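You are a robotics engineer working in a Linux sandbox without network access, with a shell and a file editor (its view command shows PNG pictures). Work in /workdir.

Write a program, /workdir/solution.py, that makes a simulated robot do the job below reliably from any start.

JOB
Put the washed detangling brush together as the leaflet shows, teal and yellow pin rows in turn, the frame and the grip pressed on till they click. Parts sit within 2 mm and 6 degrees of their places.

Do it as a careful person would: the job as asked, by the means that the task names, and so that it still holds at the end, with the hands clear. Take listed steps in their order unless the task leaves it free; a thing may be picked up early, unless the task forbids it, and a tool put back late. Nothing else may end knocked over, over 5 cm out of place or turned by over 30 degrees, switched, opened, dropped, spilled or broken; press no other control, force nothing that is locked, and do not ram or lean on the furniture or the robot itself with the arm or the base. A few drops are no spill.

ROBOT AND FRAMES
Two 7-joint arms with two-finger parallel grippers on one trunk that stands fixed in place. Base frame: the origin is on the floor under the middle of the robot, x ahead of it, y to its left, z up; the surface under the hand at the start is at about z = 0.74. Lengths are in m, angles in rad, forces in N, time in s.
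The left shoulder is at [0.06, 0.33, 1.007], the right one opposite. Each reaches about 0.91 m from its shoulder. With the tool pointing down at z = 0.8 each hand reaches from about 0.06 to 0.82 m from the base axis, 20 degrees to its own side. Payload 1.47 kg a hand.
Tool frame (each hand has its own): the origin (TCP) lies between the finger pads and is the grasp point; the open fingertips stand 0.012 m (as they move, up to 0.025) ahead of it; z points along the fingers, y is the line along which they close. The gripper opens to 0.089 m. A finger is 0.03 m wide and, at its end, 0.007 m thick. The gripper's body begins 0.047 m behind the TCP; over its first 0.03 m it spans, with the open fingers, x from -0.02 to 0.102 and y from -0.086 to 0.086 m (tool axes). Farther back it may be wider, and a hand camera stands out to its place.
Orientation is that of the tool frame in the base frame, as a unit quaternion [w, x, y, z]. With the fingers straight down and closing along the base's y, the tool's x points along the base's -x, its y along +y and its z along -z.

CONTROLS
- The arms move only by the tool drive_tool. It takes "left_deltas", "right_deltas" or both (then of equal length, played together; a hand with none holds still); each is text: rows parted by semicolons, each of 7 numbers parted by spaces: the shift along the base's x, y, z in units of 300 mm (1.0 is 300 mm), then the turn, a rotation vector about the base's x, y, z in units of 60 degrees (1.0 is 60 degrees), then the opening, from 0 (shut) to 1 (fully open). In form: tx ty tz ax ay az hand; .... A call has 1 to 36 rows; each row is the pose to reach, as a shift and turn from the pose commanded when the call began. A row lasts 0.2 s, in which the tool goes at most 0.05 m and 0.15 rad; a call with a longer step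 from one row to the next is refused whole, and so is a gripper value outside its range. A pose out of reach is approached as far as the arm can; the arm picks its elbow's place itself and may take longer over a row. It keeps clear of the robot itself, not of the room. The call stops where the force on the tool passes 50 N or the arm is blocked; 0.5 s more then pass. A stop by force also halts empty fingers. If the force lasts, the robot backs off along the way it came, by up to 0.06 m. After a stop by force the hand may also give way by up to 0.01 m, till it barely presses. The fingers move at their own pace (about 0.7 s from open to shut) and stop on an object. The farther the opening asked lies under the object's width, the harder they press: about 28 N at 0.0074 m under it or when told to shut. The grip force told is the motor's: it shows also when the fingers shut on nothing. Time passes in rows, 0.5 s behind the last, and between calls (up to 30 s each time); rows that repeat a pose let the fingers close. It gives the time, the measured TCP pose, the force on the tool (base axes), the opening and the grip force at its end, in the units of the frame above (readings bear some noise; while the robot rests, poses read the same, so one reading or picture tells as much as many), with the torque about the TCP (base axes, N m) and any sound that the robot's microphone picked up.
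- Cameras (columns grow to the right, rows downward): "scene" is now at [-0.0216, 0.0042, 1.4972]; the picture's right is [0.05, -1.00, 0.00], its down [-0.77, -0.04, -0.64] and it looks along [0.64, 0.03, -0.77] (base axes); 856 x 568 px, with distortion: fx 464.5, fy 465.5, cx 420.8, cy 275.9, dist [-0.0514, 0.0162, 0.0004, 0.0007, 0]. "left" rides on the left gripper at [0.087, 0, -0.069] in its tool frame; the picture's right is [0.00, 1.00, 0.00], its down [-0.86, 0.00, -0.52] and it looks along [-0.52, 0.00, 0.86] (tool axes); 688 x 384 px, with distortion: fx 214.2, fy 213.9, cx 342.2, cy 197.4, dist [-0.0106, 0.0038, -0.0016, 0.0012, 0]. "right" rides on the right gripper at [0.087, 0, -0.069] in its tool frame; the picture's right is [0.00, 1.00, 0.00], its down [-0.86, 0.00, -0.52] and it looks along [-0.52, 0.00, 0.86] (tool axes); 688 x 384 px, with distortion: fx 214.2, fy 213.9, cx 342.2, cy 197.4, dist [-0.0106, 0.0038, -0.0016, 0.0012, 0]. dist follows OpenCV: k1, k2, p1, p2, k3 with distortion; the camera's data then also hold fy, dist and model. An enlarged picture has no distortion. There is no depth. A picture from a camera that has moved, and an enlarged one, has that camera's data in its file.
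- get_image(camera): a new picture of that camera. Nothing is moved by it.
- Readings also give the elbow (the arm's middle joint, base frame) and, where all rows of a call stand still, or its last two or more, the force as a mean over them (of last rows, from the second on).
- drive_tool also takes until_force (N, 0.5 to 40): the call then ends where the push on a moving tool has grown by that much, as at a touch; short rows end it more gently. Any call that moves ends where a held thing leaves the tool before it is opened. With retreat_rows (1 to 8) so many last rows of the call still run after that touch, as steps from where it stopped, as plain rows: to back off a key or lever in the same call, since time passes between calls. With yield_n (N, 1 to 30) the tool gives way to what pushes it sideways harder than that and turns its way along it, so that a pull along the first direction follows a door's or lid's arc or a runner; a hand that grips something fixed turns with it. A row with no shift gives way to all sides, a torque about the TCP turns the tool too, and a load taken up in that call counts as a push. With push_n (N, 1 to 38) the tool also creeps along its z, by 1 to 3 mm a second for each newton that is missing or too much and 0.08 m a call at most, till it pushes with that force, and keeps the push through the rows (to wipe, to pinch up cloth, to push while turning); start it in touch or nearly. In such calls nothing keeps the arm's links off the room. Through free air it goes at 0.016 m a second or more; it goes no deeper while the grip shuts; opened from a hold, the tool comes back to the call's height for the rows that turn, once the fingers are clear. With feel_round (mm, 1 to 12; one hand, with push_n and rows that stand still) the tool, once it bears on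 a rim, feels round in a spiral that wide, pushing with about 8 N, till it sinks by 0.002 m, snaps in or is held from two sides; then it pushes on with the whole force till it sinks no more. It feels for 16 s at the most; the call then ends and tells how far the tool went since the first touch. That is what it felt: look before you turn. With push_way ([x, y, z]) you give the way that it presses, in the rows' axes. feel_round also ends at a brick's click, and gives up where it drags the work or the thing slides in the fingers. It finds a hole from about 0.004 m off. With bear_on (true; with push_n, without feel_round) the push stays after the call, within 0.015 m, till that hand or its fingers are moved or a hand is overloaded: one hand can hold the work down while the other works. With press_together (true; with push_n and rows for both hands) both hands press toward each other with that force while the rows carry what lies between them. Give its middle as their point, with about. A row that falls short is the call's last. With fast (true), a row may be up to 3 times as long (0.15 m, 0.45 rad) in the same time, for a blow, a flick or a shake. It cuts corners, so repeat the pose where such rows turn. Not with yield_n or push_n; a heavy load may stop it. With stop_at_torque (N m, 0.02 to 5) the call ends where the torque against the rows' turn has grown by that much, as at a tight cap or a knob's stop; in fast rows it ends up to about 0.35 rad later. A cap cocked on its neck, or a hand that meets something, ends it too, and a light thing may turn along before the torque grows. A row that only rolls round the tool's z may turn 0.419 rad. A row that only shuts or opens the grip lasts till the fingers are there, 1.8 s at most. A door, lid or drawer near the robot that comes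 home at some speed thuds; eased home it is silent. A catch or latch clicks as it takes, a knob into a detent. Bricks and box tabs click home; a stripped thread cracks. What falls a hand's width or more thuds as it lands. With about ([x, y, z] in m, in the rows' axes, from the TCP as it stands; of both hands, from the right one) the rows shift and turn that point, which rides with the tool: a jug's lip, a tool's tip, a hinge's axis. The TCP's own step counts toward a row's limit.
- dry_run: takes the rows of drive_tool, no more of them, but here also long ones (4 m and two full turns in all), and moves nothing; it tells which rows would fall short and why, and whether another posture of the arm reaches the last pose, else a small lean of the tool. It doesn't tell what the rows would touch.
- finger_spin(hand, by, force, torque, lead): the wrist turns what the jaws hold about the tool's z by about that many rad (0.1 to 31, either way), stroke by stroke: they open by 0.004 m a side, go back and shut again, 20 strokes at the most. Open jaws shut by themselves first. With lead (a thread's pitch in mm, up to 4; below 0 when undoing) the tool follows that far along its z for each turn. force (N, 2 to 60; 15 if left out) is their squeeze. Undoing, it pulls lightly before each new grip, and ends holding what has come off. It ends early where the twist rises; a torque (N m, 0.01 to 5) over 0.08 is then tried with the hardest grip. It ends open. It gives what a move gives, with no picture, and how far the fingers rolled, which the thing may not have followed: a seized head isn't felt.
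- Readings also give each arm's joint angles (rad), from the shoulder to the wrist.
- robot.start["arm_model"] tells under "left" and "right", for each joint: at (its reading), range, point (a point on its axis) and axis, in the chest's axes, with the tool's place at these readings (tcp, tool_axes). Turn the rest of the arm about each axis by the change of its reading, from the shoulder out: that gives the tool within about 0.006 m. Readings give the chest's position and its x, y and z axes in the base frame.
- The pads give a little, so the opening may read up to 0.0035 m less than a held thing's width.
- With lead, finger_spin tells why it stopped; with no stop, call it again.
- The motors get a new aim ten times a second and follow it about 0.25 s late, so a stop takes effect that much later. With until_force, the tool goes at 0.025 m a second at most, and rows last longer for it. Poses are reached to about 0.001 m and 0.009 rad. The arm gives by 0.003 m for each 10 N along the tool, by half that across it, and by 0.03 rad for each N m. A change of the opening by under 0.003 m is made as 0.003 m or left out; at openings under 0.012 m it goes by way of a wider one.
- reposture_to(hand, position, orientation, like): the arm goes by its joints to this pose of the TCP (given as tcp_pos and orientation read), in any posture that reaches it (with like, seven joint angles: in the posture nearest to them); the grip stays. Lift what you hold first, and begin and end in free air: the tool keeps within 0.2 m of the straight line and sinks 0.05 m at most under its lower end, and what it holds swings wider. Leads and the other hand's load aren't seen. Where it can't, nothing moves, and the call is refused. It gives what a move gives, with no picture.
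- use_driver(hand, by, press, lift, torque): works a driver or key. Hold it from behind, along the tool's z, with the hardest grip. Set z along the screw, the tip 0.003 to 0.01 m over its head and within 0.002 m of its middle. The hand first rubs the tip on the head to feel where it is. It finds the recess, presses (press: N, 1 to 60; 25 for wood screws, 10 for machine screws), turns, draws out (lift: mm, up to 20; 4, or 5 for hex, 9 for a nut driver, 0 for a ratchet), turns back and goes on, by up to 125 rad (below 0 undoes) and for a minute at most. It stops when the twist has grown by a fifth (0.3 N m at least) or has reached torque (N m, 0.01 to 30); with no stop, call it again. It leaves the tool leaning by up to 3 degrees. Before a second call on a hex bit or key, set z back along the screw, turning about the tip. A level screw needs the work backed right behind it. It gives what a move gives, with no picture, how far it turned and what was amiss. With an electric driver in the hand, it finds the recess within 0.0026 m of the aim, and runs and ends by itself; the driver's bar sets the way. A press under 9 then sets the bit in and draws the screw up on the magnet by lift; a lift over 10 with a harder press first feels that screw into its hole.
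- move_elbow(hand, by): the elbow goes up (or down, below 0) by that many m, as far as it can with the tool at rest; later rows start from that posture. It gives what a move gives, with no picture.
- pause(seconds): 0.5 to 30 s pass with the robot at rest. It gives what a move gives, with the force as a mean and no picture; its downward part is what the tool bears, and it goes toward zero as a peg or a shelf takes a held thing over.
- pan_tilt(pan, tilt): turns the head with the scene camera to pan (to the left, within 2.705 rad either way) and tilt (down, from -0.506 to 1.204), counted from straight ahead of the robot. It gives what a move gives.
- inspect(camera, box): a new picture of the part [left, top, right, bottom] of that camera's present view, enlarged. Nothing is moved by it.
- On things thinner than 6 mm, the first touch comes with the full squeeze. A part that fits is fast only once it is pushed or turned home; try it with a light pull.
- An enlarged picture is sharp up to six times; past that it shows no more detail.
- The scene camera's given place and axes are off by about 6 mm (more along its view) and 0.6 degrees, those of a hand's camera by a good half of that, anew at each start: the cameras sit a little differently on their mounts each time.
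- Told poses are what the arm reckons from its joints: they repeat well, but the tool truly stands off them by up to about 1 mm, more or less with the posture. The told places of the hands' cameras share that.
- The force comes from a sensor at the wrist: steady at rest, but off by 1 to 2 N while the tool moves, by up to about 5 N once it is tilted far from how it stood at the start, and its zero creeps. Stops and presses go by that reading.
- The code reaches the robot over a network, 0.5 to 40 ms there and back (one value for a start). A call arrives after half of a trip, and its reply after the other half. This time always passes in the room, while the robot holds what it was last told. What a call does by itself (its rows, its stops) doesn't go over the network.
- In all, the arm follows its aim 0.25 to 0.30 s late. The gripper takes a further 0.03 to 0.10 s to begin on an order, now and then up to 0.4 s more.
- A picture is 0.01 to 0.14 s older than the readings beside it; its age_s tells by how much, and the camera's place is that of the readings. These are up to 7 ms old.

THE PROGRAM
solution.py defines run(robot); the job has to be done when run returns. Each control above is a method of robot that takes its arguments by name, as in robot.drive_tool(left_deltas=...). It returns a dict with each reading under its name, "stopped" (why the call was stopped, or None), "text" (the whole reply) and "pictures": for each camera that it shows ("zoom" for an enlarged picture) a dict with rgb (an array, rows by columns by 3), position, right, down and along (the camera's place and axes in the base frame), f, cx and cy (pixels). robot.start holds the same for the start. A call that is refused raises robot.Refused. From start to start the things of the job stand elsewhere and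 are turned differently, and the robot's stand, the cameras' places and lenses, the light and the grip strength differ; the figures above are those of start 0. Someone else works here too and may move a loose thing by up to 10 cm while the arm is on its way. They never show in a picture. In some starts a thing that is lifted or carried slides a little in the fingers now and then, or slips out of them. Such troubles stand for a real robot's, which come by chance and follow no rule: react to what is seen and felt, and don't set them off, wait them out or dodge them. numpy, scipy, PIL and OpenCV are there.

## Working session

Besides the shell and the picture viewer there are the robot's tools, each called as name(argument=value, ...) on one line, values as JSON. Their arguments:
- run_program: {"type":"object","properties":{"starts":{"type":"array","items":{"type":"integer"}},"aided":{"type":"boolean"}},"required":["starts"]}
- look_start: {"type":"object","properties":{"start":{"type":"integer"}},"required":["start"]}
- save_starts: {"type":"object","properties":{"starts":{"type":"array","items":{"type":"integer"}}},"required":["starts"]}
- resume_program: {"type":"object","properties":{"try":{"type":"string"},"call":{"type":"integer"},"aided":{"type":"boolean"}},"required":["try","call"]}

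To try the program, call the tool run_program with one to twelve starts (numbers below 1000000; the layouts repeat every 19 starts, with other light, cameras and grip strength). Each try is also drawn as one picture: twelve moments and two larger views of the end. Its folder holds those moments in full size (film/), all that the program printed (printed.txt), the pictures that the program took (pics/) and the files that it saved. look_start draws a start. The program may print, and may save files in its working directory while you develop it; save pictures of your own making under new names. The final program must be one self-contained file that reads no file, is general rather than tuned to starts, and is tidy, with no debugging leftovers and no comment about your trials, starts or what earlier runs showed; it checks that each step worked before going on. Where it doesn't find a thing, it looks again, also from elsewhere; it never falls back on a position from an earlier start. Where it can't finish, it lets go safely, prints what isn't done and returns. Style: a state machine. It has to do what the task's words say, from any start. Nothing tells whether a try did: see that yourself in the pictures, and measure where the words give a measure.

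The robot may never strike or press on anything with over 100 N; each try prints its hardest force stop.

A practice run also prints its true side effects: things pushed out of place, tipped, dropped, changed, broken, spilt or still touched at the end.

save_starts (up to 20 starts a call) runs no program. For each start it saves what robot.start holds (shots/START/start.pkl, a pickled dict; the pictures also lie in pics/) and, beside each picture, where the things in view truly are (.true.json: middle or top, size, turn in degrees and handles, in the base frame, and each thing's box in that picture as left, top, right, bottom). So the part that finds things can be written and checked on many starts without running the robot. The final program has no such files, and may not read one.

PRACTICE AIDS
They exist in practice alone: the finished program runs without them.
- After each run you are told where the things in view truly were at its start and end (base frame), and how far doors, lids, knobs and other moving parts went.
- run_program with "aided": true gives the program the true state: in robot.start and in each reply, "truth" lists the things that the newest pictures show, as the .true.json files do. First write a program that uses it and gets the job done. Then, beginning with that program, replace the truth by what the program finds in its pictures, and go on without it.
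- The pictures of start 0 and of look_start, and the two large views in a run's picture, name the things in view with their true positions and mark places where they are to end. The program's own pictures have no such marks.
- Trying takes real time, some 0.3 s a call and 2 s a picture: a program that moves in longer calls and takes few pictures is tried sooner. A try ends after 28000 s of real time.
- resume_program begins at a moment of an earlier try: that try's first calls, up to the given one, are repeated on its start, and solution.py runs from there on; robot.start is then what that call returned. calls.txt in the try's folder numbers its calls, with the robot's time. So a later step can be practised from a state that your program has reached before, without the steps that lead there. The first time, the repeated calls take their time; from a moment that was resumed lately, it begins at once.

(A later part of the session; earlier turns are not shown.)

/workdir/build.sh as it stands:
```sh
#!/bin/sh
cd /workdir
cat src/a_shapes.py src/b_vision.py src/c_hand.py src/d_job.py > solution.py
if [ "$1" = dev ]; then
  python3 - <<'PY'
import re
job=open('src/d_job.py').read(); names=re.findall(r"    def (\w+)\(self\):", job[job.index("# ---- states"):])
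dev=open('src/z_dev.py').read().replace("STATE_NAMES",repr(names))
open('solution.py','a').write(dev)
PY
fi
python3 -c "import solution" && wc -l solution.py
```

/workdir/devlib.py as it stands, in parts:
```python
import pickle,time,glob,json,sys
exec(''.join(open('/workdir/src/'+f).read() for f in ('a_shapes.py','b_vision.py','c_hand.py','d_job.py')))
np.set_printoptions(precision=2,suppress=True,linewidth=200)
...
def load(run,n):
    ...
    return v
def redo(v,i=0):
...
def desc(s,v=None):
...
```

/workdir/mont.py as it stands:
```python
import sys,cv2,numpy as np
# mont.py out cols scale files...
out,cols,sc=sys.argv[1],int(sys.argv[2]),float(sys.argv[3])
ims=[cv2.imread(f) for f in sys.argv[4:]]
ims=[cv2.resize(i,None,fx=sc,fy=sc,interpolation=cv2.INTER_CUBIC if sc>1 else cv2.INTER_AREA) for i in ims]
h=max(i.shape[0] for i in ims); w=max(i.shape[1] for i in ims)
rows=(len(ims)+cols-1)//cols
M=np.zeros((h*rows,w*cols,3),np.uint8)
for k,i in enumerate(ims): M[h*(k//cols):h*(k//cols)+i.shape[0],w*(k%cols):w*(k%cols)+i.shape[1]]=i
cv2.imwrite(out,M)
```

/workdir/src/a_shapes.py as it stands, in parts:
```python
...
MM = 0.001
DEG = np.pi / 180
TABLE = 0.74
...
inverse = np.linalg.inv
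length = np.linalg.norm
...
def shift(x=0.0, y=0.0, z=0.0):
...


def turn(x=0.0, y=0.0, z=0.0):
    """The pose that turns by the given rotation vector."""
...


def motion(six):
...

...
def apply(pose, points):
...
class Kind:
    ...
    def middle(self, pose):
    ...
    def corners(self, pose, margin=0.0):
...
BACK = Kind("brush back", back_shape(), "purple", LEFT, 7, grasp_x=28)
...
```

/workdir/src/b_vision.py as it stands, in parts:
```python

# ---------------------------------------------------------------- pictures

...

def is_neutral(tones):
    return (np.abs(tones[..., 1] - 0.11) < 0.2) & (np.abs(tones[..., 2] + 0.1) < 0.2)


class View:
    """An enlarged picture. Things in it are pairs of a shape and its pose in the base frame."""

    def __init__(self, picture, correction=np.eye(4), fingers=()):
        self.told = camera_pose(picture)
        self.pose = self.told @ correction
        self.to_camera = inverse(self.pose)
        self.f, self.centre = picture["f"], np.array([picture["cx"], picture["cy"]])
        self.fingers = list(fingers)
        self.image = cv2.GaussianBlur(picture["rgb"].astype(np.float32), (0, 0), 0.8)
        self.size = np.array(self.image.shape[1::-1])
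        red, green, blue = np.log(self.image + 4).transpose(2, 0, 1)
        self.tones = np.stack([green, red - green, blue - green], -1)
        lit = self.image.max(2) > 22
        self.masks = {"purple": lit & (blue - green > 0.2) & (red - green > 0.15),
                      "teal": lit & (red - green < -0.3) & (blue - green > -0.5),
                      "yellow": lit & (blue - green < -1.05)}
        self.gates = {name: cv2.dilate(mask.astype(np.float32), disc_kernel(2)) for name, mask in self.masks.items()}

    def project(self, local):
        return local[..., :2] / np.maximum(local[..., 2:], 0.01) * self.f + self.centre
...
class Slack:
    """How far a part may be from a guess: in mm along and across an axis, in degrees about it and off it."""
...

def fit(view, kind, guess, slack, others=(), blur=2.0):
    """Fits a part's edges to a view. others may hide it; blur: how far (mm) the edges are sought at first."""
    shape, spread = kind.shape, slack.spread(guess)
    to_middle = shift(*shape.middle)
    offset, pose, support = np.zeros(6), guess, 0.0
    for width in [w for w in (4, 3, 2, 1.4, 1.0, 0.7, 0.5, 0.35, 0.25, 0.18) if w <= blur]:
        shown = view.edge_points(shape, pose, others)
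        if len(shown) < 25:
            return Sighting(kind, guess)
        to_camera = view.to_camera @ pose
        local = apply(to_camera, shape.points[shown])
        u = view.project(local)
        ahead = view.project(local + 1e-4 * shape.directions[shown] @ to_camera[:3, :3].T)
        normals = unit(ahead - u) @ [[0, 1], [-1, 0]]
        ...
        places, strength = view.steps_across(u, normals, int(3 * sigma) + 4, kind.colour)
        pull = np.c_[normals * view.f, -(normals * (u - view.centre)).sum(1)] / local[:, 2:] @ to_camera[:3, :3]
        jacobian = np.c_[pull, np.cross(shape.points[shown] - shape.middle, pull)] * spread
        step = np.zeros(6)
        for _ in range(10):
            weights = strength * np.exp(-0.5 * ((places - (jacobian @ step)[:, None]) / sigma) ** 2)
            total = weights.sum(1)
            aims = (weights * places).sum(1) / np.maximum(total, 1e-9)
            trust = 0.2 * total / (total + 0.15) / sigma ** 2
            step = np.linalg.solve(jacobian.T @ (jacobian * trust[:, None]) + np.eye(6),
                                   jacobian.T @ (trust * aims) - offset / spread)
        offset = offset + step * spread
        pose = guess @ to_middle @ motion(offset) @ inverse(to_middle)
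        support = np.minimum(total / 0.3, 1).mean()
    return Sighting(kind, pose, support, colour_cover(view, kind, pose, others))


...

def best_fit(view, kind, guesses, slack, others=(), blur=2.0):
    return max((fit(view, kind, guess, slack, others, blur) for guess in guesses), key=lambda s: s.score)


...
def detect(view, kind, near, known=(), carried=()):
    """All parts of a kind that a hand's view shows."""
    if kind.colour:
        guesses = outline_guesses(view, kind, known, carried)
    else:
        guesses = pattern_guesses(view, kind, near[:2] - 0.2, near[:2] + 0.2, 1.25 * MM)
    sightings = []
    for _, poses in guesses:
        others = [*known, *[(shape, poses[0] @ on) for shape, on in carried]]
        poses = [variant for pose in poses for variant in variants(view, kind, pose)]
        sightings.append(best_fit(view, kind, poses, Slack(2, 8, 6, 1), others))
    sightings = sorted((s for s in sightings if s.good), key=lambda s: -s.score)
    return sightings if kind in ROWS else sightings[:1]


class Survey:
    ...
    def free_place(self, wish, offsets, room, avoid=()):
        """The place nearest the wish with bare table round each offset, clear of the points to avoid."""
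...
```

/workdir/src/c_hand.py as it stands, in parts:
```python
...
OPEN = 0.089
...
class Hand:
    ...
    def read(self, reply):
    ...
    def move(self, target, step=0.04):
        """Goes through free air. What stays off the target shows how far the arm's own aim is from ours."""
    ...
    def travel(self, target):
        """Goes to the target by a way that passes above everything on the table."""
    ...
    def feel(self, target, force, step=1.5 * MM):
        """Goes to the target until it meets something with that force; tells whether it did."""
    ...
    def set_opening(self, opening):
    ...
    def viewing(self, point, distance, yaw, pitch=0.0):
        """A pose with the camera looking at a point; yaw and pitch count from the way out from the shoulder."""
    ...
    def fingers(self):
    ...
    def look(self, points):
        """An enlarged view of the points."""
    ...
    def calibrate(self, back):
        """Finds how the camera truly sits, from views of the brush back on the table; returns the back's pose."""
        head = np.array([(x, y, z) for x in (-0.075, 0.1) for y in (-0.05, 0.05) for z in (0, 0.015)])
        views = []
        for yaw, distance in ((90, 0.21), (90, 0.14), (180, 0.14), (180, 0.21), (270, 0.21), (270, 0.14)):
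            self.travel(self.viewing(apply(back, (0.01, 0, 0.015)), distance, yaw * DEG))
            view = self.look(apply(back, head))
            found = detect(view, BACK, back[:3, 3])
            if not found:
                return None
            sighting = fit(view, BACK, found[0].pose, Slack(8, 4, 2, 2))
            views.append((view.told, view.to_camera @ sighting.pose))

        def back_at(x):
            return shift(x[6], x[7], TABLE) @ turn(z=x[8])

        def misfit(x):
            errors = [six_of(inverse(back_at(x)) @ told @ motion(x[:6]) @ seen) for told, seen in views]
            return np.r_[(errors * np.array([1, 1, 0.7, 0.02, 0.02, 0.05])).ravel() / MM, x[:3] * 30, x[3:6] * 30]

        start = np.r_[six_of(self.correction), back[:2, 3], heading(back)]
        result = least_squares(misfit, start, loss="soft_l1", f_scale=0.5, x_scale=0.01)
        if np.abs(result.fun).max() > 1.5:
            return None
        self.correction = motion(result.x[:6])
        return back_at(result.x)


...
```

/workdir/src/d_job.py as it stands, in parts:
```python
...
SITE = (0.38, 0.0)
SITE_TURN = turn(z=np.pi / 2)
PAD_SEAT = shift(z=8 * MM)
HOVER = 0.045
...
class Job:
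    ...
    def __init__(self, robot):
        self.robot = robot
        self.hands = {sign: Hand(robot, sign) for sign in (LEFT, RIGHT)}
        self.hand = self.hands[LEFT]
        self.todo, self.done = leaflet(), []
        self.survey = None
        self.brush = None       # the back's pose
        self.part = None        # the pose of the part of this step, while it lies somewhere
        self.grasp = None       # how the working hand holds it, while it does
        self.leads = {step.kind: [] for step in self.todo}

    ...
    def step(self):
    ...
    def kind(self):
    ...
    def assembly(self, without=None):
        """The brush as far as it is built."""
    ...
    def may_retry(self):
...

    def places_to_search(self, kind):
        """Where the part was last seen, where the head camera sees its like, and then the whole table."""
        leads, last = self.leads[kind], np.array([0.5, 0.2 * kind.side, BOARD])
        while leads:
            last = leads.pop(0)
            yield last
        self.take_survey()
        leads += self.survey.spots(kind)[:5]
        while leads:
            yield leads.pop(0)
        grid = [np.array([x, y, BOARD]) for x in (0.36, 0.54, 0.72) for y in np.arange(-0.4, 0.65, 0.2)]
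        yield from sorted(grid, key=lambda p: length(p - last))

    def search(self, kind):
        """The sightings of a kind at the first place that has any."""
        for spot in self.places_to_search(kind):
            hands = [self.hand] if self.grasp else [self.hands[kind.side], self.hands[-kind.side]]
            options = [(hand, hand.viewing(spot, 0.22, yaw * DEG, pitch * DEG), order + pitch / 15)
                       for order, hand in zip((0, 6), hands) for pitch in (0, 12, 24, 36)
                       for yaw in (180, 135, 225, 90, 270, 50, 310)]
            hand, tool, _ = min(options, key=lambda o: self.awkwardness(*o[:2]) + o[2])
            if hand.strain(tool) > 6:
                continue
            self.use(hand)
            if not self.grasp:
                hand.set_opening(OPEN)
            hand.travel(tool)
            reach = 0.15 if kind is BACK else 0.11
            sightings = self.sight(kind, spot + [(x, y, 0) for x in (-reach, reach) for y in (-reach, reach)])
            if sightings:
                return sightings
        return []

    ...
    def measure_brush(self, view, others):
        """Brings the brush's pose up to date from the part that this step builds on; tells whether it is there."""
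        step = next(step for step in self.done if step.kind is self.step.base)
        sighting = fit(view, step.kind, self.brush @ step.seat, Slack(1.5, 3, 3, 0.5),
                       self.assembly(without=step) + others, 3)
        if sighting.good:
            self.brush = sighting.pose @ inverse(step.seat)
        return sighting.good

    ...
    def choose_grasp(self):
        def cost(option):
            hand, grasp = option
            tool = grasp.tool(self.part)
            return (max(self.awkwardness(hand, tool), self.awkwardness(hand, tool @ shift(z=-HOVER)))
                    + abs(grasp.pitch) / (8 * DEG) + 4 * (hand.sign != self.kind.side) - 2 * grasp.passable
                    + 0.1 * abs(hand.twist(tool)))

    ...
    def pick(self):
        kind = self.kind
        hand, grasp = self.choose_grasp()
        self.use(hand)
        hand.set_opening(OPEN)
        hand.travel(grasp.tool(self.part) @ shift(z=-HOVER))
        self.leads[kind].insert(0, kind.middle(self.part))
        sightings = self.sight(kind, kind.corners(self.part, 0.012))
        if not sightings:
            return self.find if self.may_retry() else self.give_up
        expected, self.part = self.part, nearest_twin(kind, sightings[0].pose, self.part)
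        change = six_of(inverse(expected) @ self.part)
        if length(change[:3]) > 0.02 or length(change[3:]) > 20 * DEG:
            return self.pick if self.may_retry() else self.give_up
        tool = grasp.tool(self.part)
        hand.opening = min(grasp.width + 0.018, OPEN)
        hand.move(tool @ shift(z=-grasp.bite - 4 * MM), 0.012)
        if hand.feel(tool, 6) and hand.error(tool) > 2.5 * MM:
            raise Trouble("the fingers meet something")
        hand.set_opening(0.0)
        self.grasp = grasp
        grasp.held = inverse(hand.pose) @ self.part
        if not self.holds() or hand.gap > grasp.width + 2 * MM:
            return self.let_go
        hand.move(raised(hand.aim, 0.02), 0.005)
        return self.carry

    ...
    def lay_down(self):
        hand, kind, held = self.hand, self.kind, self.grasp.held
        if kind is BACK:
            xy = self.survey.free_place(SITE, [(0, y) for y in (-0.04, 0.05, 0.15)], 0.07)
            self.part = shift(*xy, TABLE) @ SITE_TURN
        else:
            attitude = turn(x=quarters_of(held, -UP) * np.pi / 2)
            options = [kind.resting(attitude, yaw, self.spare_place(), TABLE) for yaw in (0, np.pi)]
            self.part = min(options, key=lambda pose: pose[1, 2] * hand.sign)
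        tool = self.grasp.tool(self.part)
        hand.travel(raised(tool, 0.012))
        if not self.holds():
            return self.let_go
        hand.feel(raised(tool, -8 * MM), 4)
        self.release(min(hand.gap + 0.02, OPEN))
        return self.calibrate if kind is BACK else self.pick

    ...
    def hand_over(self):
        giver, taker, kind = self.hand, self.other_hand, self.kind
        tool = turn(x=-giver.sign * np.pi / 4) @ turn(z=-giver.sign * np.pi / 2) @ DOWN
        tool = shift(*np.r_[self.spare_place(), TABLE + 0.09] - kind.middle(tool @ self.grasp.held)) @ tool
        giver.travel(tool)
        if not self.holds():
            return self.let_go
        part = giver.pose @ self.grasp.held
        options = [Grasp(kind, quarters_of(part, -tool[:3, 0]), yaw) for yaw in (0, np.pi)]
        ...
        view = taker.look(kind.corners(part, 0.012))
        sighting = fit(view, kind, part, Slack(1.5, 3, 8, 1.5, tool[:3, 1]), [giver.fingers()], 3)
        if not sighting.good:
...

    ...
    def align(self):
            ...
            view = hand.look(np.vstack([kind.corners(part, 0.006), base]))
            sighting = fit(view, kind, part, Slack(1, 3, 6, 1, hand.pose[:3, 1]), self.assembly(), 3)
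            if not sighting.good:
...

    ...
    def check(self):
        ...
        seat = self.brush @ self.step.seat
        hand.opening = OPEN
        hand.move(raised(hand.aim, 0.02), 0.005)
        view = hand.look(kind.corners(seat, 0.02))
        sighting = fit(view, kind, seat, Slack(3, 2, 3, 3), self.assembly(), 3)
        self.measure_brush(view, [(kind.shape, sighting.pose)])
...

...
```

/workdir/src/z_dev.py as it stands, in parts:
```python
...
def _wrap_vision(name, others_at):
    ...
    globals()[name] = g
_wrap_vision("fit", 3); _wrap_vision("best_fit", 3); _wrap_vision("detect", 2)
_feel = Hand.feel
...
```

View /workdir/pics/a.png

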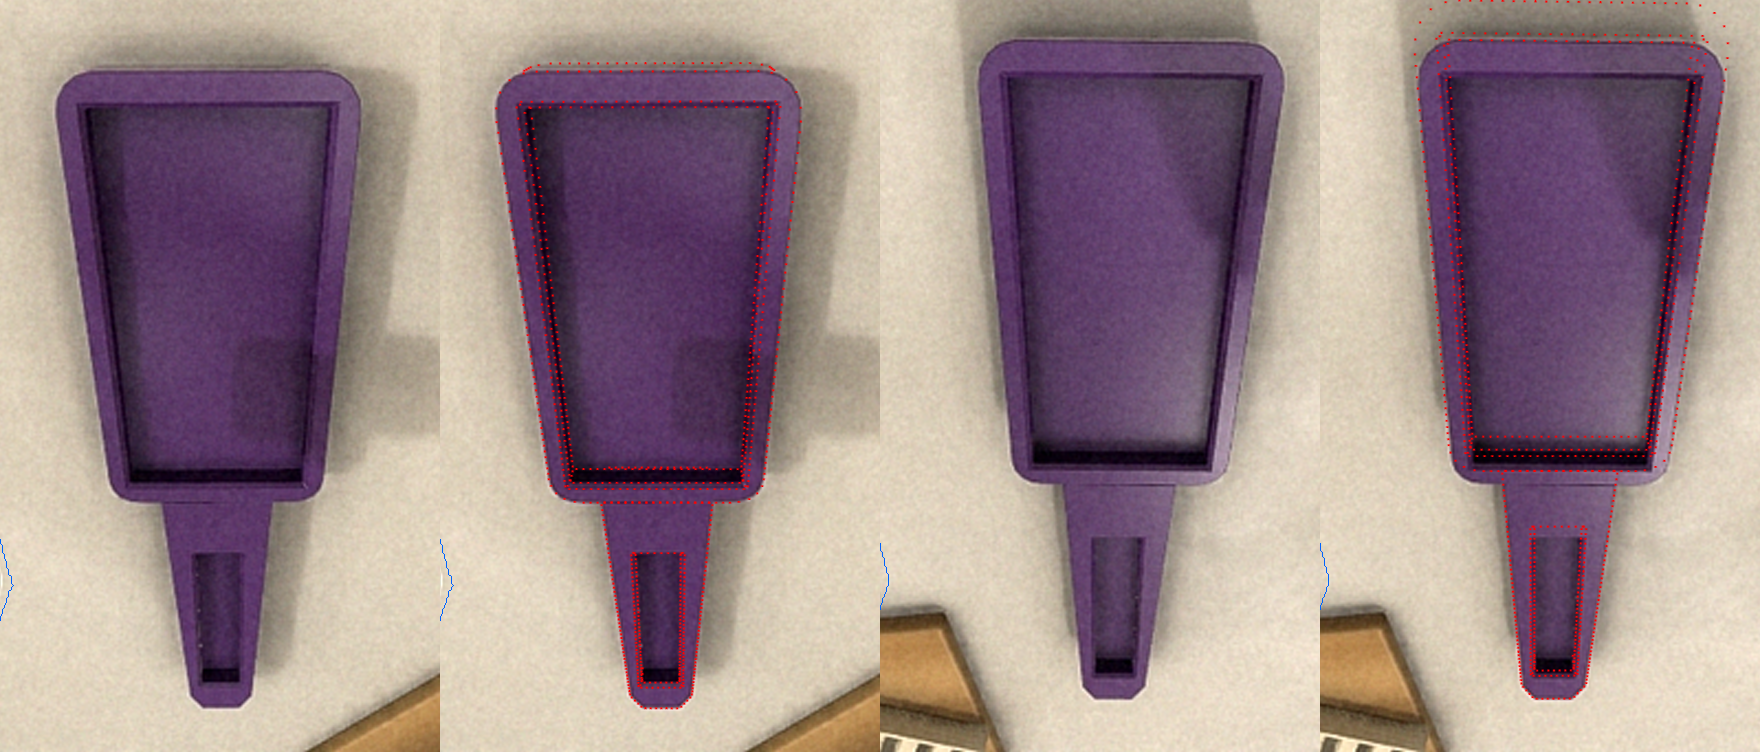

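```bash
cd /workdir && cat > ed.py <<'EOF'
class Ed:
    def __init__(s,name): s.p='/workdir/src/'+name; s.s=open(s.p).read()
    def rep(s,a,b):
        assert s.s.count(a)==1,(s.s.count(a),a); s.s=s.s.replace(a,b); return s
    def span(s,a,b,new):
        assert s.s.count(a)==1,(s.s.count(a),a); i=s.s.index(a); j=s.s.index(b,i+1) if b else len(s.s); s.s=s.s[:i]+new+s.s[j:]; return s
    def save(s): open(s.p,'w').write(s.s)
EOF
python3 - <<'EOF'
from ed import Ed
e=Ed('b_vision.py')
e.span('        red, green, blue = np.log','        self.gates =','''        red, green, blue = np.log(self.image + 4).transpose(2, 0, 1)
        red, blue, lit = red - green, blue - green, self.image.max(2) > 22
        self.tones = np.stack([green, red, blue], -1)
        neutral = is_neutral(self.tones) & (green > np.median(green))
        _, grey_red, grey_blue = np.median(self.tones[neutral], 0) if neutral.mean() > 0.02 else GREY
        self.masks = {"purple": grown(lit & (blue > 0.2) & (red > 0.15), (blue > grey_blue + 0.13) & (red > grey_red)),
                      "teal": grown(lit & (red < -0.3) & (blue > -0.5), lit & (red < grey_red - 0.25)),
                      "yellow": lit & (blue < -1.05)}
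''')
e.span('def is_neutral','class View','''GREY = (0.0, 0.11, -0.1)


def is_neutral(tones):
    """Tones are the logarithms of green, of red over green and of blue over green."""
    return (np.abs(tones - GREY)[..., 1:] < 0.2).all(-1)


def grown(strong, weak):
    """A colour's mask with the paler parts that touch it, as under glare."""
    _, labels = cv2.connectedComponents((strong | weak).view(np.uint8))
    return np.isin(labels, np.unique(labels[strong]))


''')
e.span('def fit(view','    for width in','''def fit(view, kind, guess, slack, others=(), blur=2.0, start=np.zeros(6)):
    """Fits a part's edges to a view. others may hide it; blur: how far (mm) the edges are sought at first."""
    shape, spread = kind.shape, slack.spread(guess)
    to_middle = shift(*shape.middle)
    offset, support = start, 0.0
    pose = guess @ to_middle @ motion(offset) @ inverse(to_middle)
''')
e.rep("trust = 0.2 * total / (total + 0.15) / sigma ** 2","trust = total / (total + 0.15) / sigma ** 2 * min(1.0, 12 / width / len(shown))")
e.span('def best_fit','# ------','''def best_of(sightings):
    return max(sightings, key=lambda s: s.score)


def measure(view, kind, guess, slack, others=()):
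    """The best of several fits that start from different sides of the guess."""
    spread = slack.spread(guess)
    loose = np.flatnonzero(spread > np.repeat([1.6 * MM, 3.5 * DEG], 3))
    starts = [np.zeros(6)] + [k * spread * np.eye(6)[i] for i in loose for k in (-1, 1)]
    return best_of([fit(view, kind, guess, slack, others, 0.7)]
                   + [fit(view, kind, guess, slack, others, 2.0, start) for start in starts])


''')
e.rep('''        sightings.append(best_fit(view, kind, poses, Slack(2, 8, 6, 1), others))
''','''        rough = best_of(fit(view, kind, pose, Slack(1.5, 8, 6, 1), others) for pose in poses)
        sightings.append(measure(view, kind, rough.pose, Slack(3, 5, 3, 2), others))
''')
e.save()
e=Ed('z_dev.py'); e.rep('_wrap_vision("best_fit", 3)','_wrap_vision("measure", 3)'); e.save()
EOF
cat > t2.py <<'EOF'
from devlib import *
for n in range(2,40):
    v=load('007',n)
    if not v.calls: continue
    t=time.time(); r,o=redo(v); print(n,v.label[:9],desc(r[0],v) if r else None,'%.1f'%(time.time()-t))
EOF
python3 t2.py
```

```text
2 find brus brush back [586.   52.6 746.3] y-141.3 l0.2 s0.63 c1.00 err [ 4.  -0.4 -1.7] 0.6
3 pick brus brush back [575.9  49.8 747.5] y-141.6 l0.8 s0.72 c1.00 err [11.9  8.8 -0.5] 0.6
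4 calibrate brush back [374.8 105.9 746.3] y89.7 l0.6 s0.79 c1.00 err [ 0.8 -2.1 -1.7] 0.5
5 calibrate brush back [374.2 105.7 746.6] y89.4 l0.9 s0.72 c0.99 err [ 0.2 -2.3 -1.4] 0.4
6 calibrate brush back [377.5 107.1 746.8] y89.4 l0.2 s0.65 c1.00 err [ 3.5 -0.9 -1.2] 0.4
7 find brus brush back [378.4 107.2 746.9] y89.1 l0.8 s0.55 c1.00 err [ 4.4 -0.8 -1.1] 0.5
9 find brus brush back [378.5 106.8 747.2] y89.4 l0.4 s0.52 c1.00 err [ 4.5 -1.2 -0.8] 0.6
10 pick brus brush back [376.  104.9 747.9] y89.4 l0.7 s0.71 c1.00 err [ 2.  -3.1 -0.1] 0.6
11 calibrate brush back [270.   59.5 747.2] y90.8 l0.5 s0.83 c1.00 err [-1.  -3.5 -0.8] 0.6
12 calibrate brush back [269.8  59.5 747.9] y90.5 l0.1 s0.75 c0.98 err [-1.2 -3.5 -0.1] 0.5
13 calibrate brush back [273.5  60.4 747.6] y90.4 l0.5 s0.72 c1.00 err [ 2.5 -2.6 -0.4] 0.5
14 find brus brush back [274.9  60.3 747.7] y90.5 l0.3 s0.54 c1.00 err [ 3.9 -2.7 -0.3] 0.5
15 pick brus brush back [272.6  59.2 747.8] y90.4 l0.8 s0.71 c1.00 err [ 1.6 -3.8 -0.2] 0.6
16 calibrate brush back [269.5  59.8 747.1] y91.1 l0.5 s0.80 c1.00 err [-0.5 -3.2 -0.9] 0.5
17 calibrate brush back [268.7  59.6 747.9] y90.8 l0.1 s0.75 c0.97 err [-1.3 -3.4 -0.1] 0.5
18 calibrate brush back [272.5  60.4 747.6] y90.7 l0.4 s0.71 c1.00 err [ 2.5 -2.6 -0.4] 0.5
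19 find brus brush back [273.4  60.5 747.6] y90.9 l0.4 s0.53 c1.00 err [ 3.4 -2.5 -0.4] 0.6
21 find brus brush back [273.8  59.8 748.1] y90.9 l0.4 s0.54 c1.00 err [ 3.8 -3.2  0.1] 0.6
22 find brus brush back [272.1  62.5 744.9] y90.3 l0.4 s0.63 c1.00 err [ 2.1 -0.5 -3.1] 0.6
23 pick brus brush back [271.6  59.4 747.7] y90.7 l0.6 s0.72 c1.00 err [ 1.6 -3.6 -0.3] 0.7
24 calibrate brush back [374.2  59.8 746.6] y90.8 l0.6 s0.83 c1.00 err [ 0.2 -3.2 -1.4] 0.6
25 calibrate brush back [373.8  59.3 747.8] y90.6 l0.2 s0.78 c1.00 err [-0.2 -3.7 -0.2] 0.5
26 calibrate brush back [377.6  60.9 747.8] y90.5 l0.4 s0.66 c1.00 err [ 3.6 -2.1 -0.2] 0.5
27 find brus brush back [378.2  61.  747.2] y90.4 l0.6 s0.59 c1.00 err [ 4.2 -2.  -0.8] 0.6
29 find brus brush back [378.6  61.  747.5] y90.6 l0.3 s0.52 c0.99 err [ 4.6 -2.  -0.5] 0.6
30 pick brus brush back [375.8  59.3 747.7] y90.5 l0.8 s0.72 c1.00 err [ 1.8 -3.7 -0.3] 0.6
31 calibrate brush back [270.   59.6 746.7] y90.9 l0.4 s0.82 c0.99 err [-1.  -3.4 -1.3] 0.6
32 calibrate brush back [269.4  59.5 747.8] y90.7 l0.2 s0.75 c0.99 err [-1.6 -3.5 -0.2] 0.5
33 calibrate brush back [273.3  60.4 747.8] y90.6 l0.3 s0.70 c1.00 err [ 2.3 -2.6 -0.2] 0.5
34 find brus brush back [274.7  60.4 747.7] y90.7 l0.3 s0.54 c1.00 err [ 3.7 -2.6 -0.3] 0.6
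35 pick brus brush back [272.2  58.9 747.5] y90.6 l0.7 s0.73 c1.00 err [ 1.2 -4.1 -0.5] 0.6
36 calibrate brush back [269.4  60.5 747.2] y90.5 l0.4 s0.82 c1.00 err [-0.6 -2.5 -0.8] 0.5
37 calibrate brush back [268.9  60.4 748.1] y90.3 l0.1 s0.76 c0.98 err [-1.1 -2.6  0.1] 0.5
38 calibrate brush back [272.6  61.1 747.6] y90.1 l0.3 s0.70 c1.00 err [ 2.6 -1.9 -0.4] 0.5
39 find brus brush back [273.8  61.4 747.8] y90.3 l0.3 s0.54 c1.00 err [ 3.8 -1.6 -0.2] 0.5
```

```bash
cd /workdir && python3 - <<'EOF'
from ed import Ed
e=Ed('c_hand.py')
e.span('        head = np.array','        def back_at','''        head = np.array([(x, y, z) for x in (-0.07, 0.08) for y in (-0.042, 0.042) for z in (0, 0.015)])
        views = []
        for yaw, distance in ((90, 0.21), (90, 0.145), (180, 0.145), (180, 0.21), (270, 0.21), (270, 0.145)):
            self.travel(self.viewing(apply(back, (0, 0, 0)), distance, yaw * DEG))
            view = self.look(apply(back, head) if views else BACK.corners(back, 0.02))
            if views:
                found = [measure(view, BACK, back, Slack(4, 6, 2, 1.5))]
            else:
                found = detect(view, BACK, back[:3, 3])
            if not found or not found[0].good:
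                return None
            back = found[0].pose
            views.append((view.told, view.to_camera @ back))

''')
e.save()
e=Ed('d_job.py')
e.span('''        tool = grasp.tool(self.part)
        hand.opening''','        if hand.feel(tool, 6)','''        hand.opening = min(grasp.width + 0.018, OPEN)
        hand.move(grasp.tool(self.part) @ shift(z=-grasp.bite - 6 * MM), 0.012)
        view = hand.look(kind.corners(self.part, 0.008))
        sighting = measure(view, kind, self.part, Slack(1.5, 2, 2, 1.5), self.assembly())
        if not sighting.good or length(kind.middle(sighting.pose) - kind.middle(self.part)) > 3 * MM:
            return self.pick if self.may_retry() else self.give_up
        self.part = sighting.pose
        tool = grasp.tool(self.part)
''')
e.rep('''        hand.set_opening(OPEN)
        hand.travel(grasp.tool(self.part) @ shift(z=-HOVER))
''','''        hand.opening = OPEN
        hand.travel(grasp.tool(self.part) @ shift(z=-HOVER))
''')
e.rep('''            xy = self.survey.free_place(SITE, [(0, y) for y in (-0.04, 0.05, 0.15)], 0.07)
            self.part = shift(*xy, TABLE) @ SITE_TURN
''','''            self.part = self.site
''')
e.rep('''
    def places_to_search''','''        if self.site is None:
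            xy = self.survey.free_place(SITE, [(0, y) for y in (-0.04, 0.05, 0.15)], 0.07)
            self.site = shift(*xy, TABLE) @ turn(z=np.pi / 2)

    def places_to_search''')
e.rep('SITE_TURN = turn(z=np.pi / 2)\n','')
e.rep('        self.survey = None\n','        self.survey = None\n        self.site = None        # where the back is laid\n')
e.rep('''        sighting = fit(view, step.kind, self.brush @ step.seat, Slack(1.5, 3, 3, 0.5),
                       self.assembly(without=step) + others, 3)''','''        sighting = measure(view, step.kind, self.brush @ step.seat, Slack(1, 2.5, 2, 0.5),
                           self.assembly(without=step) + others)''')
e.rep("fit(view, kind, part, Slack(1.5, 3, 8, 1.5, tool[:3, 1]), [giver.fingers()], 3)","measure(view, kind, part, Slack(1.5, 3, 8, 1.5, tool[:3, 1]), [giver.fingers()])")
e.rep("fit(view, kind, part, Slack(1, 3, 6, 1, hand.pose[:3, 1]), self.assembly(), 3)","measure(view, kind, part, Slack(1, 3, 6, 1, hand.pose[:3, 1]), self.assembly())")
e.rep("fit(view, kind, seat, Slack(3, 2, 3, 3), self.assembly(), 3)","measure(view, kind, seat, Slack(3, 2, 3, 3), self.assembly())")
e.save()
EOF
./build.sh dev
```

```text
1386 solution.py
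```

run_program(starts=[0], aided=true)

```text
start 0: the program ran to its end; ended at 310 s after 234 calls; force stops 0; side effects: detangler row1 is still touched; picture: runs/008_start0/film.png
truly, at the start (base frame, m): brush back middle [0.582, 0.053, 0.748], turned -141.0 degrees; slotted pad middle [0.479, 0.253, 0.753], turned 159.0 degrees; long pin row middle [0.524, -0.135, 0.763], turned -91.0 degrees; short pin row middle [0.624, -0.137, 0.76], turned -91.0 degrees; long pin row middle [0.523, -0.19, 0.763], turned -91.0 degrees; short pin row middle [0.623, -0.192, 0.76], turned -91.0 degrees; long pin row middle [0.522, -0.245, 0.763], turned -91.0 degrees; short pin row middle [0.621, -0.247, 0.76], turned -91.0 degrees; long pin row middle [0.52, -0.3, 0.763], turned -91.0 degrees; grey frame middle [0.585, 0.314, 0.759], turned -82.0 degrees; handle grip middle [0.729, 0.314, 0.755], turned -164.0 degrees; parts board middle [0.57, 0.342, 0.747], turned -82.0 degrees; parts board middle [0.612, -0.227, 0.747], turned -91.0 degrees
truly, at the end (base frame, m): brush back middle [0.375, 0.054, 0.748], turned 91.0 degrees; slotted pad middle [0.376, 0.001, 0.753], turned 91.0 degrees; long pin row middle [0.376, -0.038, 0.767], turned -89.0 degrees; short pin row middle [0.251, -0.601, 1.046], turned 0.0 degrees; long pin row middle [0.376, -0.012, 0.767], turned -90.0 degrees; short pin row middle [0.622, -0.193, 0.76], turned -91.0 degrees; long pin row middle [0.376, 0.015, 0.767], turned -89.0 degrees; short pin row middle [0.622, -0.248, 0.76], turned -91.0 degrees; long pin row middle [0.375, 0.04, 0.767], turned -89.0 degrees; grey frame middle [0.585, 0.314, 0.759], turned -82.0 degrees; handle grip middle [0.729,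 0.314, 0.755], turned -164.0 degrees; folded teal t-shirt middle [0.453, 0.746, 0.769], turned -89.0 degrees; folded grey t-shirt middle [0.47, 0.751, 0.749], turned -91.0 degrees
pad in the back [-0.1 -0.4  0.9 -0.2  0.5  0. ]
teal pin row in slot 1 [-0.   0.2  0.4  0.   0.4 -0.3]
teal pin row in slot 3 [-0.5  0.1  0.3  0.   0.4 -0.5]
teal pin row in slot 5 [-0.4  0.4  0.4  1.3  0.8 -0. ]
teal pin row in slot 7 [-0.5  0.2  0.4  0.6  0.6 -0.2]
Not done: yellow pin row in slot 2; yellow pin row in slot 4; yellow pin row in slot 6; frame pressed on; grip pressed in
```

```bash
cd /workdir && head -110 runs/008_start0/log.txt | cut -c1-200; wc -l runs/008_start0/log.txt
```

```text
    0 c2 FIND [brush back laid out] try 0 left gap 88.7
      v2 detect brush back [586.   52.7 746.4] y-141.4 l0.2 s0.63 c1.00 err [ 4.  -0.3 -1.6]
   16 c10 PICK [brush back laid out] try 0 left gap 88.7
      v3 detect brush back [583.7  55.  747.3] y-141.6 l0.6 s0.77 c1.00 err [ 1.7  2.  -0.7]
      v4 measure brush back [583.2  54.7 747.6] y-141.6 l0.6 s0.75 c1.00 err [ 1.2  1.7 -0.4]
      feel left 6N -> False left [-0.3 -0.3  0.2] f [ 0.  -0.1  0. ] gap 77.9
   28 c18 CARRY [brush back laid out] try 0 left gap 59.8
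   28 c18 LAY_DOWN [brush back laid out] try 0 left gap 59.8
      feel left 4N -> True left [ 0.8 -0.9  8.5] f [0.2 0.  0.1] gap 59.8
   40 c24 CALIBRATE [brush back laid out] try 0 left gap 79.2
      v5 detect brush back [374.   51.6 746.8] y90.5 l0.8 s0.75 c1.00 err [ 0.  -2.4 -1.2]
      v6 measure brush back [373.4  51.3 747.9] y90.3 l0.2 s0.81 c0.99 err [-0.6 -2.7 -0.1]
      v7 measure brush back [376.7  52.9 747.6] y90.0 l0.4 s0.79 c0.99 err [ 2.7 -1.1 -0.4]
      v8 measure brush back [377.6  52.6 747.2] y89.8 l0.5 s0.86 c0.99 err [ 3.6 -1.4 -0.8]
      v9 measure brush back [375.5  56.6 746.2] y90.5 l0.3 s0.83 c1.00 err [ 1.5  2.6 -1.8]
      v10 measure brush back [375.4  56.5 747.5] y90.5 l0.1 s0.82 c1.00 err [ 1.4  2.5 -0.5]
      calib left [0.8 2.  0.9] [-0.08, 0.08, 0.05] (array([374.9,   0.2, 740. ]), np.float64(90.29)) res 0.77
      v11 detect brush back [375.7  56.4 747.3] y90.2 l0.6 s0.78 c1.00 err [ 1.7  2.4 -0.7]
      v12 measure brush back [375.9  56.2 747.8] y90.1 l0.4 s0.87 c1.00 err [ 1.9  2.2 -0.2]
      v13 measure brush back [370.6  55.6 747.2] y90.7 l0.7 s0.89 c1.00 err [-3.4  1.6 -0.8]
      v14 measure brush back [370.3  54.8 746.1] y91.0 l1.2 s0.84 c1.00 err [-3.7  0.8 -1.9]
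      v15 measure brush back [373.   50.5 745.8] y89.9 l1.0 s0.94 c1.00 err [-1.  -3.5 -2.2]
      v16 measure brush back [372.3  51.  746.8] y90.0 l0.7 s0.89 c1.00 err [-1.7 -3.  -1.2]
      calib right [ 3.4  0.8 -0.8] [0.41, -0.04, 0.16] (array([374.2,  -0.2, 740. ]), np.float64(90.1)) res 0.60
   88 c63 NEXT_STEP [brush back laid out] try 0 right gap 88.7
   88 c63 FIND [pad in the back] try 0 right gap 88.7
      v18 detect slotted pad [481.  252.9 754.8] y158.6 l0.6 s0.80 c1.00 err [ 2.  -0.1  1.8]
  101 c72 PICK [pad in the back] try 0 left gap 88.7
      v19 detect slotted pad [480.3 252.8 755.4] y158.5 l0.5 s0.92 c1.00 err [ 1.3 -0.2  2.4]
      v20 measure slotted pad [480.  252.4 754.8] y158.5 l0.4 s0.90 c1.00 err [ 1.  -0.6  1.8]
      feel left 6N -> False left [-0.1 -0.2 -0.5] f [0.1 0.1 0.1] gap 66.0
  116 c79 CARRY [pad in the back] try 0 left gap 47.9
  116 c79 ALIGN [pad in the back] try 0 left gap 47.9
      v21 measure slotted pad [375.    0.7 791.3] y90.2 l0.2 s0.89 c1.00 err [ 1.  -0.3  1.3]
      v21 measure brush back [375.2  53.8 748.2] y90.1 l0.1 s0.65 c0.97 err [ 1.2 -0.2  0.2]
      v22 measure slotted pad [375.    0.5 765.7] y90.2 l0.2 s0.93 c1.00 err [ 1.  -0.5  1.7]
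      v22 measure brush back [375.1  54.3 748.3] y90.1 l0.2 s0.70 c0.98 err [1.1 0.3 0.3]
  123 c85 INSERT [pad in the back] try 0 left gap 47.9
      feel left 8N -> False left [ 1.  -0.3  1.8] f [-1.3  0.6  4.2] gap 47.9
  129 c89 CHECK [pad in the back] try 0 left gap 59.5
      v23 measure slotted pad [376.   -0.1 755. ] y90.2 l0.5 s0.93 c1.00 err [ 0.  -1.1  2. ]
      v23 measure brush back [375.5  53.7 748.2] y90.2 l0.1 s0.79 c0.99 err [ 0.5 -0.3  0.2]
  131 c91 NEXT_STEP [pad in the back] try 0 left gap 88.7
  131 c91 FIND [teal pin row in slot 1] try 0 left gap 88.7
      v25 detect teal pin row [ 523.2 -135.7  762.7] y-1.2 l1.2 s0.44 c1.00 err [-0.8 -0.7 -0.3]
      v25 detect teal pin row [ 506.2 -324.4  744.6] y-23.6 l89.3 s0.45 c0.84 err [-13.8 -24.4 -18.4]
  143 c98 PICK [teal pin row in slot 1] try 0 right gap 88.7
      v26 detect teal pin row [ 523.8 -135.8  764.8] y-1.3 l0.5 s0.82 c0.98 err [-0.2 -0.8  1.8]
      v26 detect teal pin row [ 522.4 -190.7  764.5] y-1.3 l0.6 s0.75 c0.88 err [-0.6 -0.7  1.5]
      v27 measure teal pin row [ 523.6 -135.8  765. ] y-1.2 l0.5 s0.74 c0.98 err [-0.4 -0.8  2. ]
      feel right 6N -> False left [ 0.1 -0.1  0.6] f [-0.2  0.2  0. ] gap 22.8
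  155 c106 CARRY [teal pin row in slot 1] try 0 right gap 4.4
  155 c106 ALIGN [teal pin row in slot 1] try 0 right gap 4.4
      v28 measure teal pin row [376.2 -39.  805.5] y0.1 l0.5 s0.76 c0.80 err [ 0.2 -1.   1.5]
      v28 measure slotted pad [375.6   0.1 754.8] y90.2 l0.3 s0.83 c1.00 err [-0.4 -0.9  1.8]
      v29 measure teal pin row [374.6 -38.1 779.7] y0.1 l0.8 s0.77 c0.78 err [-1.4 -1.1  0.7]
      v29 measure slotted pad [375.5   0.2 754.9] y90.3 l0.5 s0.84 c1.00 err [-0.5 -0.8  1.9]
  160 c112 INSERT [teal pin row in slot 1] try 0 right gap 4.4
      feel right 8N -> False left [-0.8 -0.4  0.1] f [0.2 0.2 0.7] gap 4.4
  166 c116 CHECK [teal pin row in slot 1] try 0 right gap 8.2
      v30 measure teal pin row [376.1 -39.4 768.2] y-179.9 l0.8 s0.62 c0.96 err [ 0.1 -1.4  1.2]
      v30 measure slotted pad [375.9  -0.2 754.7] y90.5 l0.4 s0.81 c1.00 err [-0.1 -1.2  1.7]
  168 c118 NEXT_STEP [teal pin row in slot 1] try 0 right gap 88.7
  168 c118 FIND [teal pin row in slot 3] try 0 right gap 88.7
      v31 detect teal pin row [ 523.7 -190.7  763.6] y-1.0 l0.9 s0.30 c0.86 err [1.7 0.3 0.6]
  170 c120 PICK [teal pin row in slot 3] try 0 right gap 88.7
      v32 detect teal pin row [ 522.4 -192.1  765.1] y-1.1 l0.5 s0.72 c0.99 err [ 0.4 -1.1  2.1]
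      v32 detect teal pin row [ 521.3 -246.9  765. ] y-1.1 l0.7 s0.77 c0.87 err [-0.7 -0.9  2. ]
      v33 measure teal pin row [ 522.7 -192.2  765.1] y-1.3 l0.8 s0.75 c0.97 err [ 0.7 -1.2  2.1]
      feel right 6N -> False left [0.1 0.2 0.1] f [-0.1  0.   0.3] gap 22.8
  182 c128 CARRY [teal pin row in slot 3] try 0 right gap 4.4
  182 c128 ALIGN [teal pin row in slot 3] try 0 right gap 4.4
      v34 measure teal pin row [374.5 -12.8 805.4] y1.0 l1.5 s0.85 c0.81 err [-0.5 -0.8  1.4]
      v34 measure slotted pad [376.1  -0.1 754.6] y90.5 l0.5 s0.83 c1.00 err [ 0.1 -1.1  1.6]
      v35 measure teal pin row [374.8 -13.3 779.6] y0.4 l0.2 s0.74 c0.76 err [-1.2 -0.3  0.6]
      v35 measure slotted pad [376.   -0.1 754.7] y90.5 l0.4 s0.82 c1.00 err [-0.  -1.1  1.7]
  187 c134 INSERT [teal pin row in slot 3] try 0 right gap 4.4
      feel right 8N -> False left [-0.  -0.1  0.4] f [0.  0.1 0. ] gap 4.4
  193 c138 CHECK [teal pin row in slot 3] try 0 right gap 8.2
      v36 measure teal pin row [377.3 -13.3 768. ] y-179.8 l0.8 s0.66 c0.95 err [ 0.3 -1.3  1. ]
      v36 measure slotted pad [376.8  -0.2 754.6] y90.7 l0.4 s0.80 c1.00 err [-0.2 -1.2  1.6]
  195 c140 NEXT_STEP [teal pin row in slot 3] try 0 right gap 88.7
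  195 c140 FIND [teal pin row in slot 5] try 0 right gap 88.7
      v37 detect teal pin row [ 523.3 -244.8  765. ] y-0.9 l1.7 s0.34 c0.85 err [1.3 1.2 2. ]
  198 c142 PICK [teal pin row in slot 5] try 0 right gap 88.7
      v38 detect teal pin row [ 520.3 -301.6  764.9] y-1.1 l0.6 s0.76 c0.91 err [-0.7 -0.6  1.9]
      v38 detect teal pin row [ 521.4 -246.8  765. ] y-1.1 l0.3 s0.70 c0.98 err [-0.6 -0.8  2. ]
      v39 measure teal pin row [ 521.5 -246.7  765. ] y-1.4 l0.7 s0.74 c0.98 err [-0.5 -0.7  2. ]
      feel right 6N -> False left [-0.3 -0.1 -0.7] f [ 0.  -0.1  0. ] gap 22.8
  209 c150 CARRY [teal pin row in slot 5] try 0 right gap 4.4
  209 c150 ALIGN [teal pin row in slot 5] try 0 right gap 4.4
      v40 measure teal pin row [376.7  12.6 806.2] y0.6 l1.5 s0.77 c0.78 err [ 0.7 -1.4  2.2]
      v40 measure slotted pad [377.   -0.2 754.8] y90.7 l0.3 s0.83 c1.00 err [ 0.  -1.2  1.8]
      v41 measure teal pin row [376.5  12.9 780.8] y0.7 l0.5 s0.74 c0.76 err [ 0.5 -1.1  1.8]
      v41 measure slotted pad [376.6  -0.3 754.8] y90.8 l0.3 s0.85 c1.00 err [-0.4 -1.3  1.8]
  215 c156 INSERT [teal pin row in slot 5] try 0 right gap 4.4
      feel right 8N -> False left [0.4 0.5 1.9] f [-0.4 -0.2  4.1] gap 4.4
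  221 c160 CHECK [teal pin row in slot 5] try 0 right gap 8.2
      v42 measure teal pin row [376.5  13.1 768.2] y-179.3 l1.7 s0.67 c0.95 err [ 0.5 -0.9  1.2]
      v42 measure slotted pad [376.5   0.1 754.8] y90.7 l0.3 s0.81 c1.00 err [ 0.5 -0.9  1.8]
  223 c162 NEXT_STEP [teal pin row in slot 5] try 0 right gap 88.7
  223 c162 FIND [teal pin row in slot 7] try 0 right gap 88.7
      v43 detect teal pin row [ 514.1 -305.7  755.2] y-3.1 l3.0 s0.41 c1.00 err [-6.9 -4.7 -7.8]
  226 c164 PICK [teal pin row in slot 7] try 0 right gap 88.7
      v44 detect teal pin row [ 520.8 -301.9  765. ] y-1.1 l0.6 s0.74 c0.98 err [-0.2 -0.9  2. ]
      v45 measure teal pin row [ 520.4 -301.8  765.2] y-1.3 l0.8 s0.75 c0.98 err [-0.6 -0.8  2.2]
      feel right 6N -> False left [ 0.4 -0.   0. ] f [0.  0.1 0. ] gap 22.8
  236 c172 CARRY [teal pin row in slot 7] try 0 right gap 4.4
  236 c172 ALIGN [teal pin row in slot 7] try 0 right gap 4.4
      v46 measure teal pin row [376.3  38.7 805.9] y0.9 l1.5 s0.75 c0.82 err [ 0.3 -1.3  1.9]
177 runs/008_start0/log.txt
```

```bash
cd /workdir && sed -n '119,145p' runs/008_start0/log.txt | cut -c1-200; python3 mont.py pics/a.png 3 0.9 runs/008_start0/ov/0{27,29,30,51,52,53}.jpg
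```

```text
      v49 measure teal pin row [375.7  39.5 781.1] y0.6 l0.6 s0.71 c0.75 err [ 0.7 -1.5  2.1]
      v49 measure slotted pad [376.3   0.1 754.8] y90.6 l0.4 s0.84 c1.00 err [ 0.3 -0.9  1.8]
  247 c183 INSERT [teal pin row in slot 7] try 1 right gap 4.4
      feel right 8N -> False left [0.  0.6 1.7] f [-0.7 -0.6  4.5] gap 4.4
  254 c187 CHECK [teal pin row in slot 7] try 1 right gap 8.2
      v50 measure teal pin row [376.2  39.1 768.3] y-179.6 l1.0 s0.70 c0.95 err [ 1.2 -0.9  1.3]
      v50 measure slotted pad [376.3   0.2 754.8] y90.5 l0.4 s0.81 c1.00 err [ 0.3 -0.8  1.8]
  255 c189 NEXT_STEP [teal pin row in slot 7] try 1 right gap 88.7
  255 c189 FIND [yellow pin row in slot 2] try 0 right gap 88.7
      v52 detect yellow pin row [ 620.4 -140.1  752.8] y-1.4 l1.5 s0.46 c0.97 err [-2.6 -2.1 -7.2]
      v52 detect yellow pin row [ 622.1 -194.6  760. ] y1.0 l4.1 s0.37 c0.95 err [ 0.1 -1.6  0. ]
  269 c196 PICK [yellow pin row in slot 2] try 0 right gap 88.7
      v53 detect yellow pin row [ 623.1 -138.8  761.5] y-1.3 l0.7 s0.77 c0.97 err [ 0.1 -0.8  1.5]
      v53 detect yellow pin row [ 618.9 -195.6  757.6] y-2.3 l4.0 s0.70 c0.99 err [-3.1 -2.6 -2.4]
      v54 measure yellow pin row [ 623.2 -138.7  761.3] y-1.3 l1.0 s0.74 c0.98 err [ 0.2 -0.7  1.3]
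      feel right 6N -> False left [-0.  -0.6 -0.5] f [0.2 0.2 0.2] gap 22.8
  281 c206 CARRY [yellow pin row in slot 2] try 0 right gap 4.4
  281 c206 ALIGN [yellow pin row in slot 2] try 0 right gap 4.4
      v55 measure yellow pin row [375.3 -26.8 800.7] y2.0 l2.1 s0.54 c0.69 err [-0.7 -1.8  0.7] BAD
      !! Trouble the part is not seen in the fingers
  285 c210 RECOVER [yellow pin row in slot 2] try 0 right gap 4.4
  287 c211 CARRY [yellow pin row in slot 2] try 1 right gap 4.4
  287 c211 ALIGN [yellow pin row in slot 2] try 1 right gap 4.4
      v56 measure yellow pin row [376.8 -26.2 802.7] y2.1 l1.9 s0.61 c0.73 err [-0.2 -1.2  1.7] BAD
      !! Trouble the part is not seen in the fingers
  288 c213 RECOVER [yellow pin row in slot 2] try 1 right gap 4.4
  290 c214 CARRY [yellow pin row in slot 2] try 2 right gap 4.4
```

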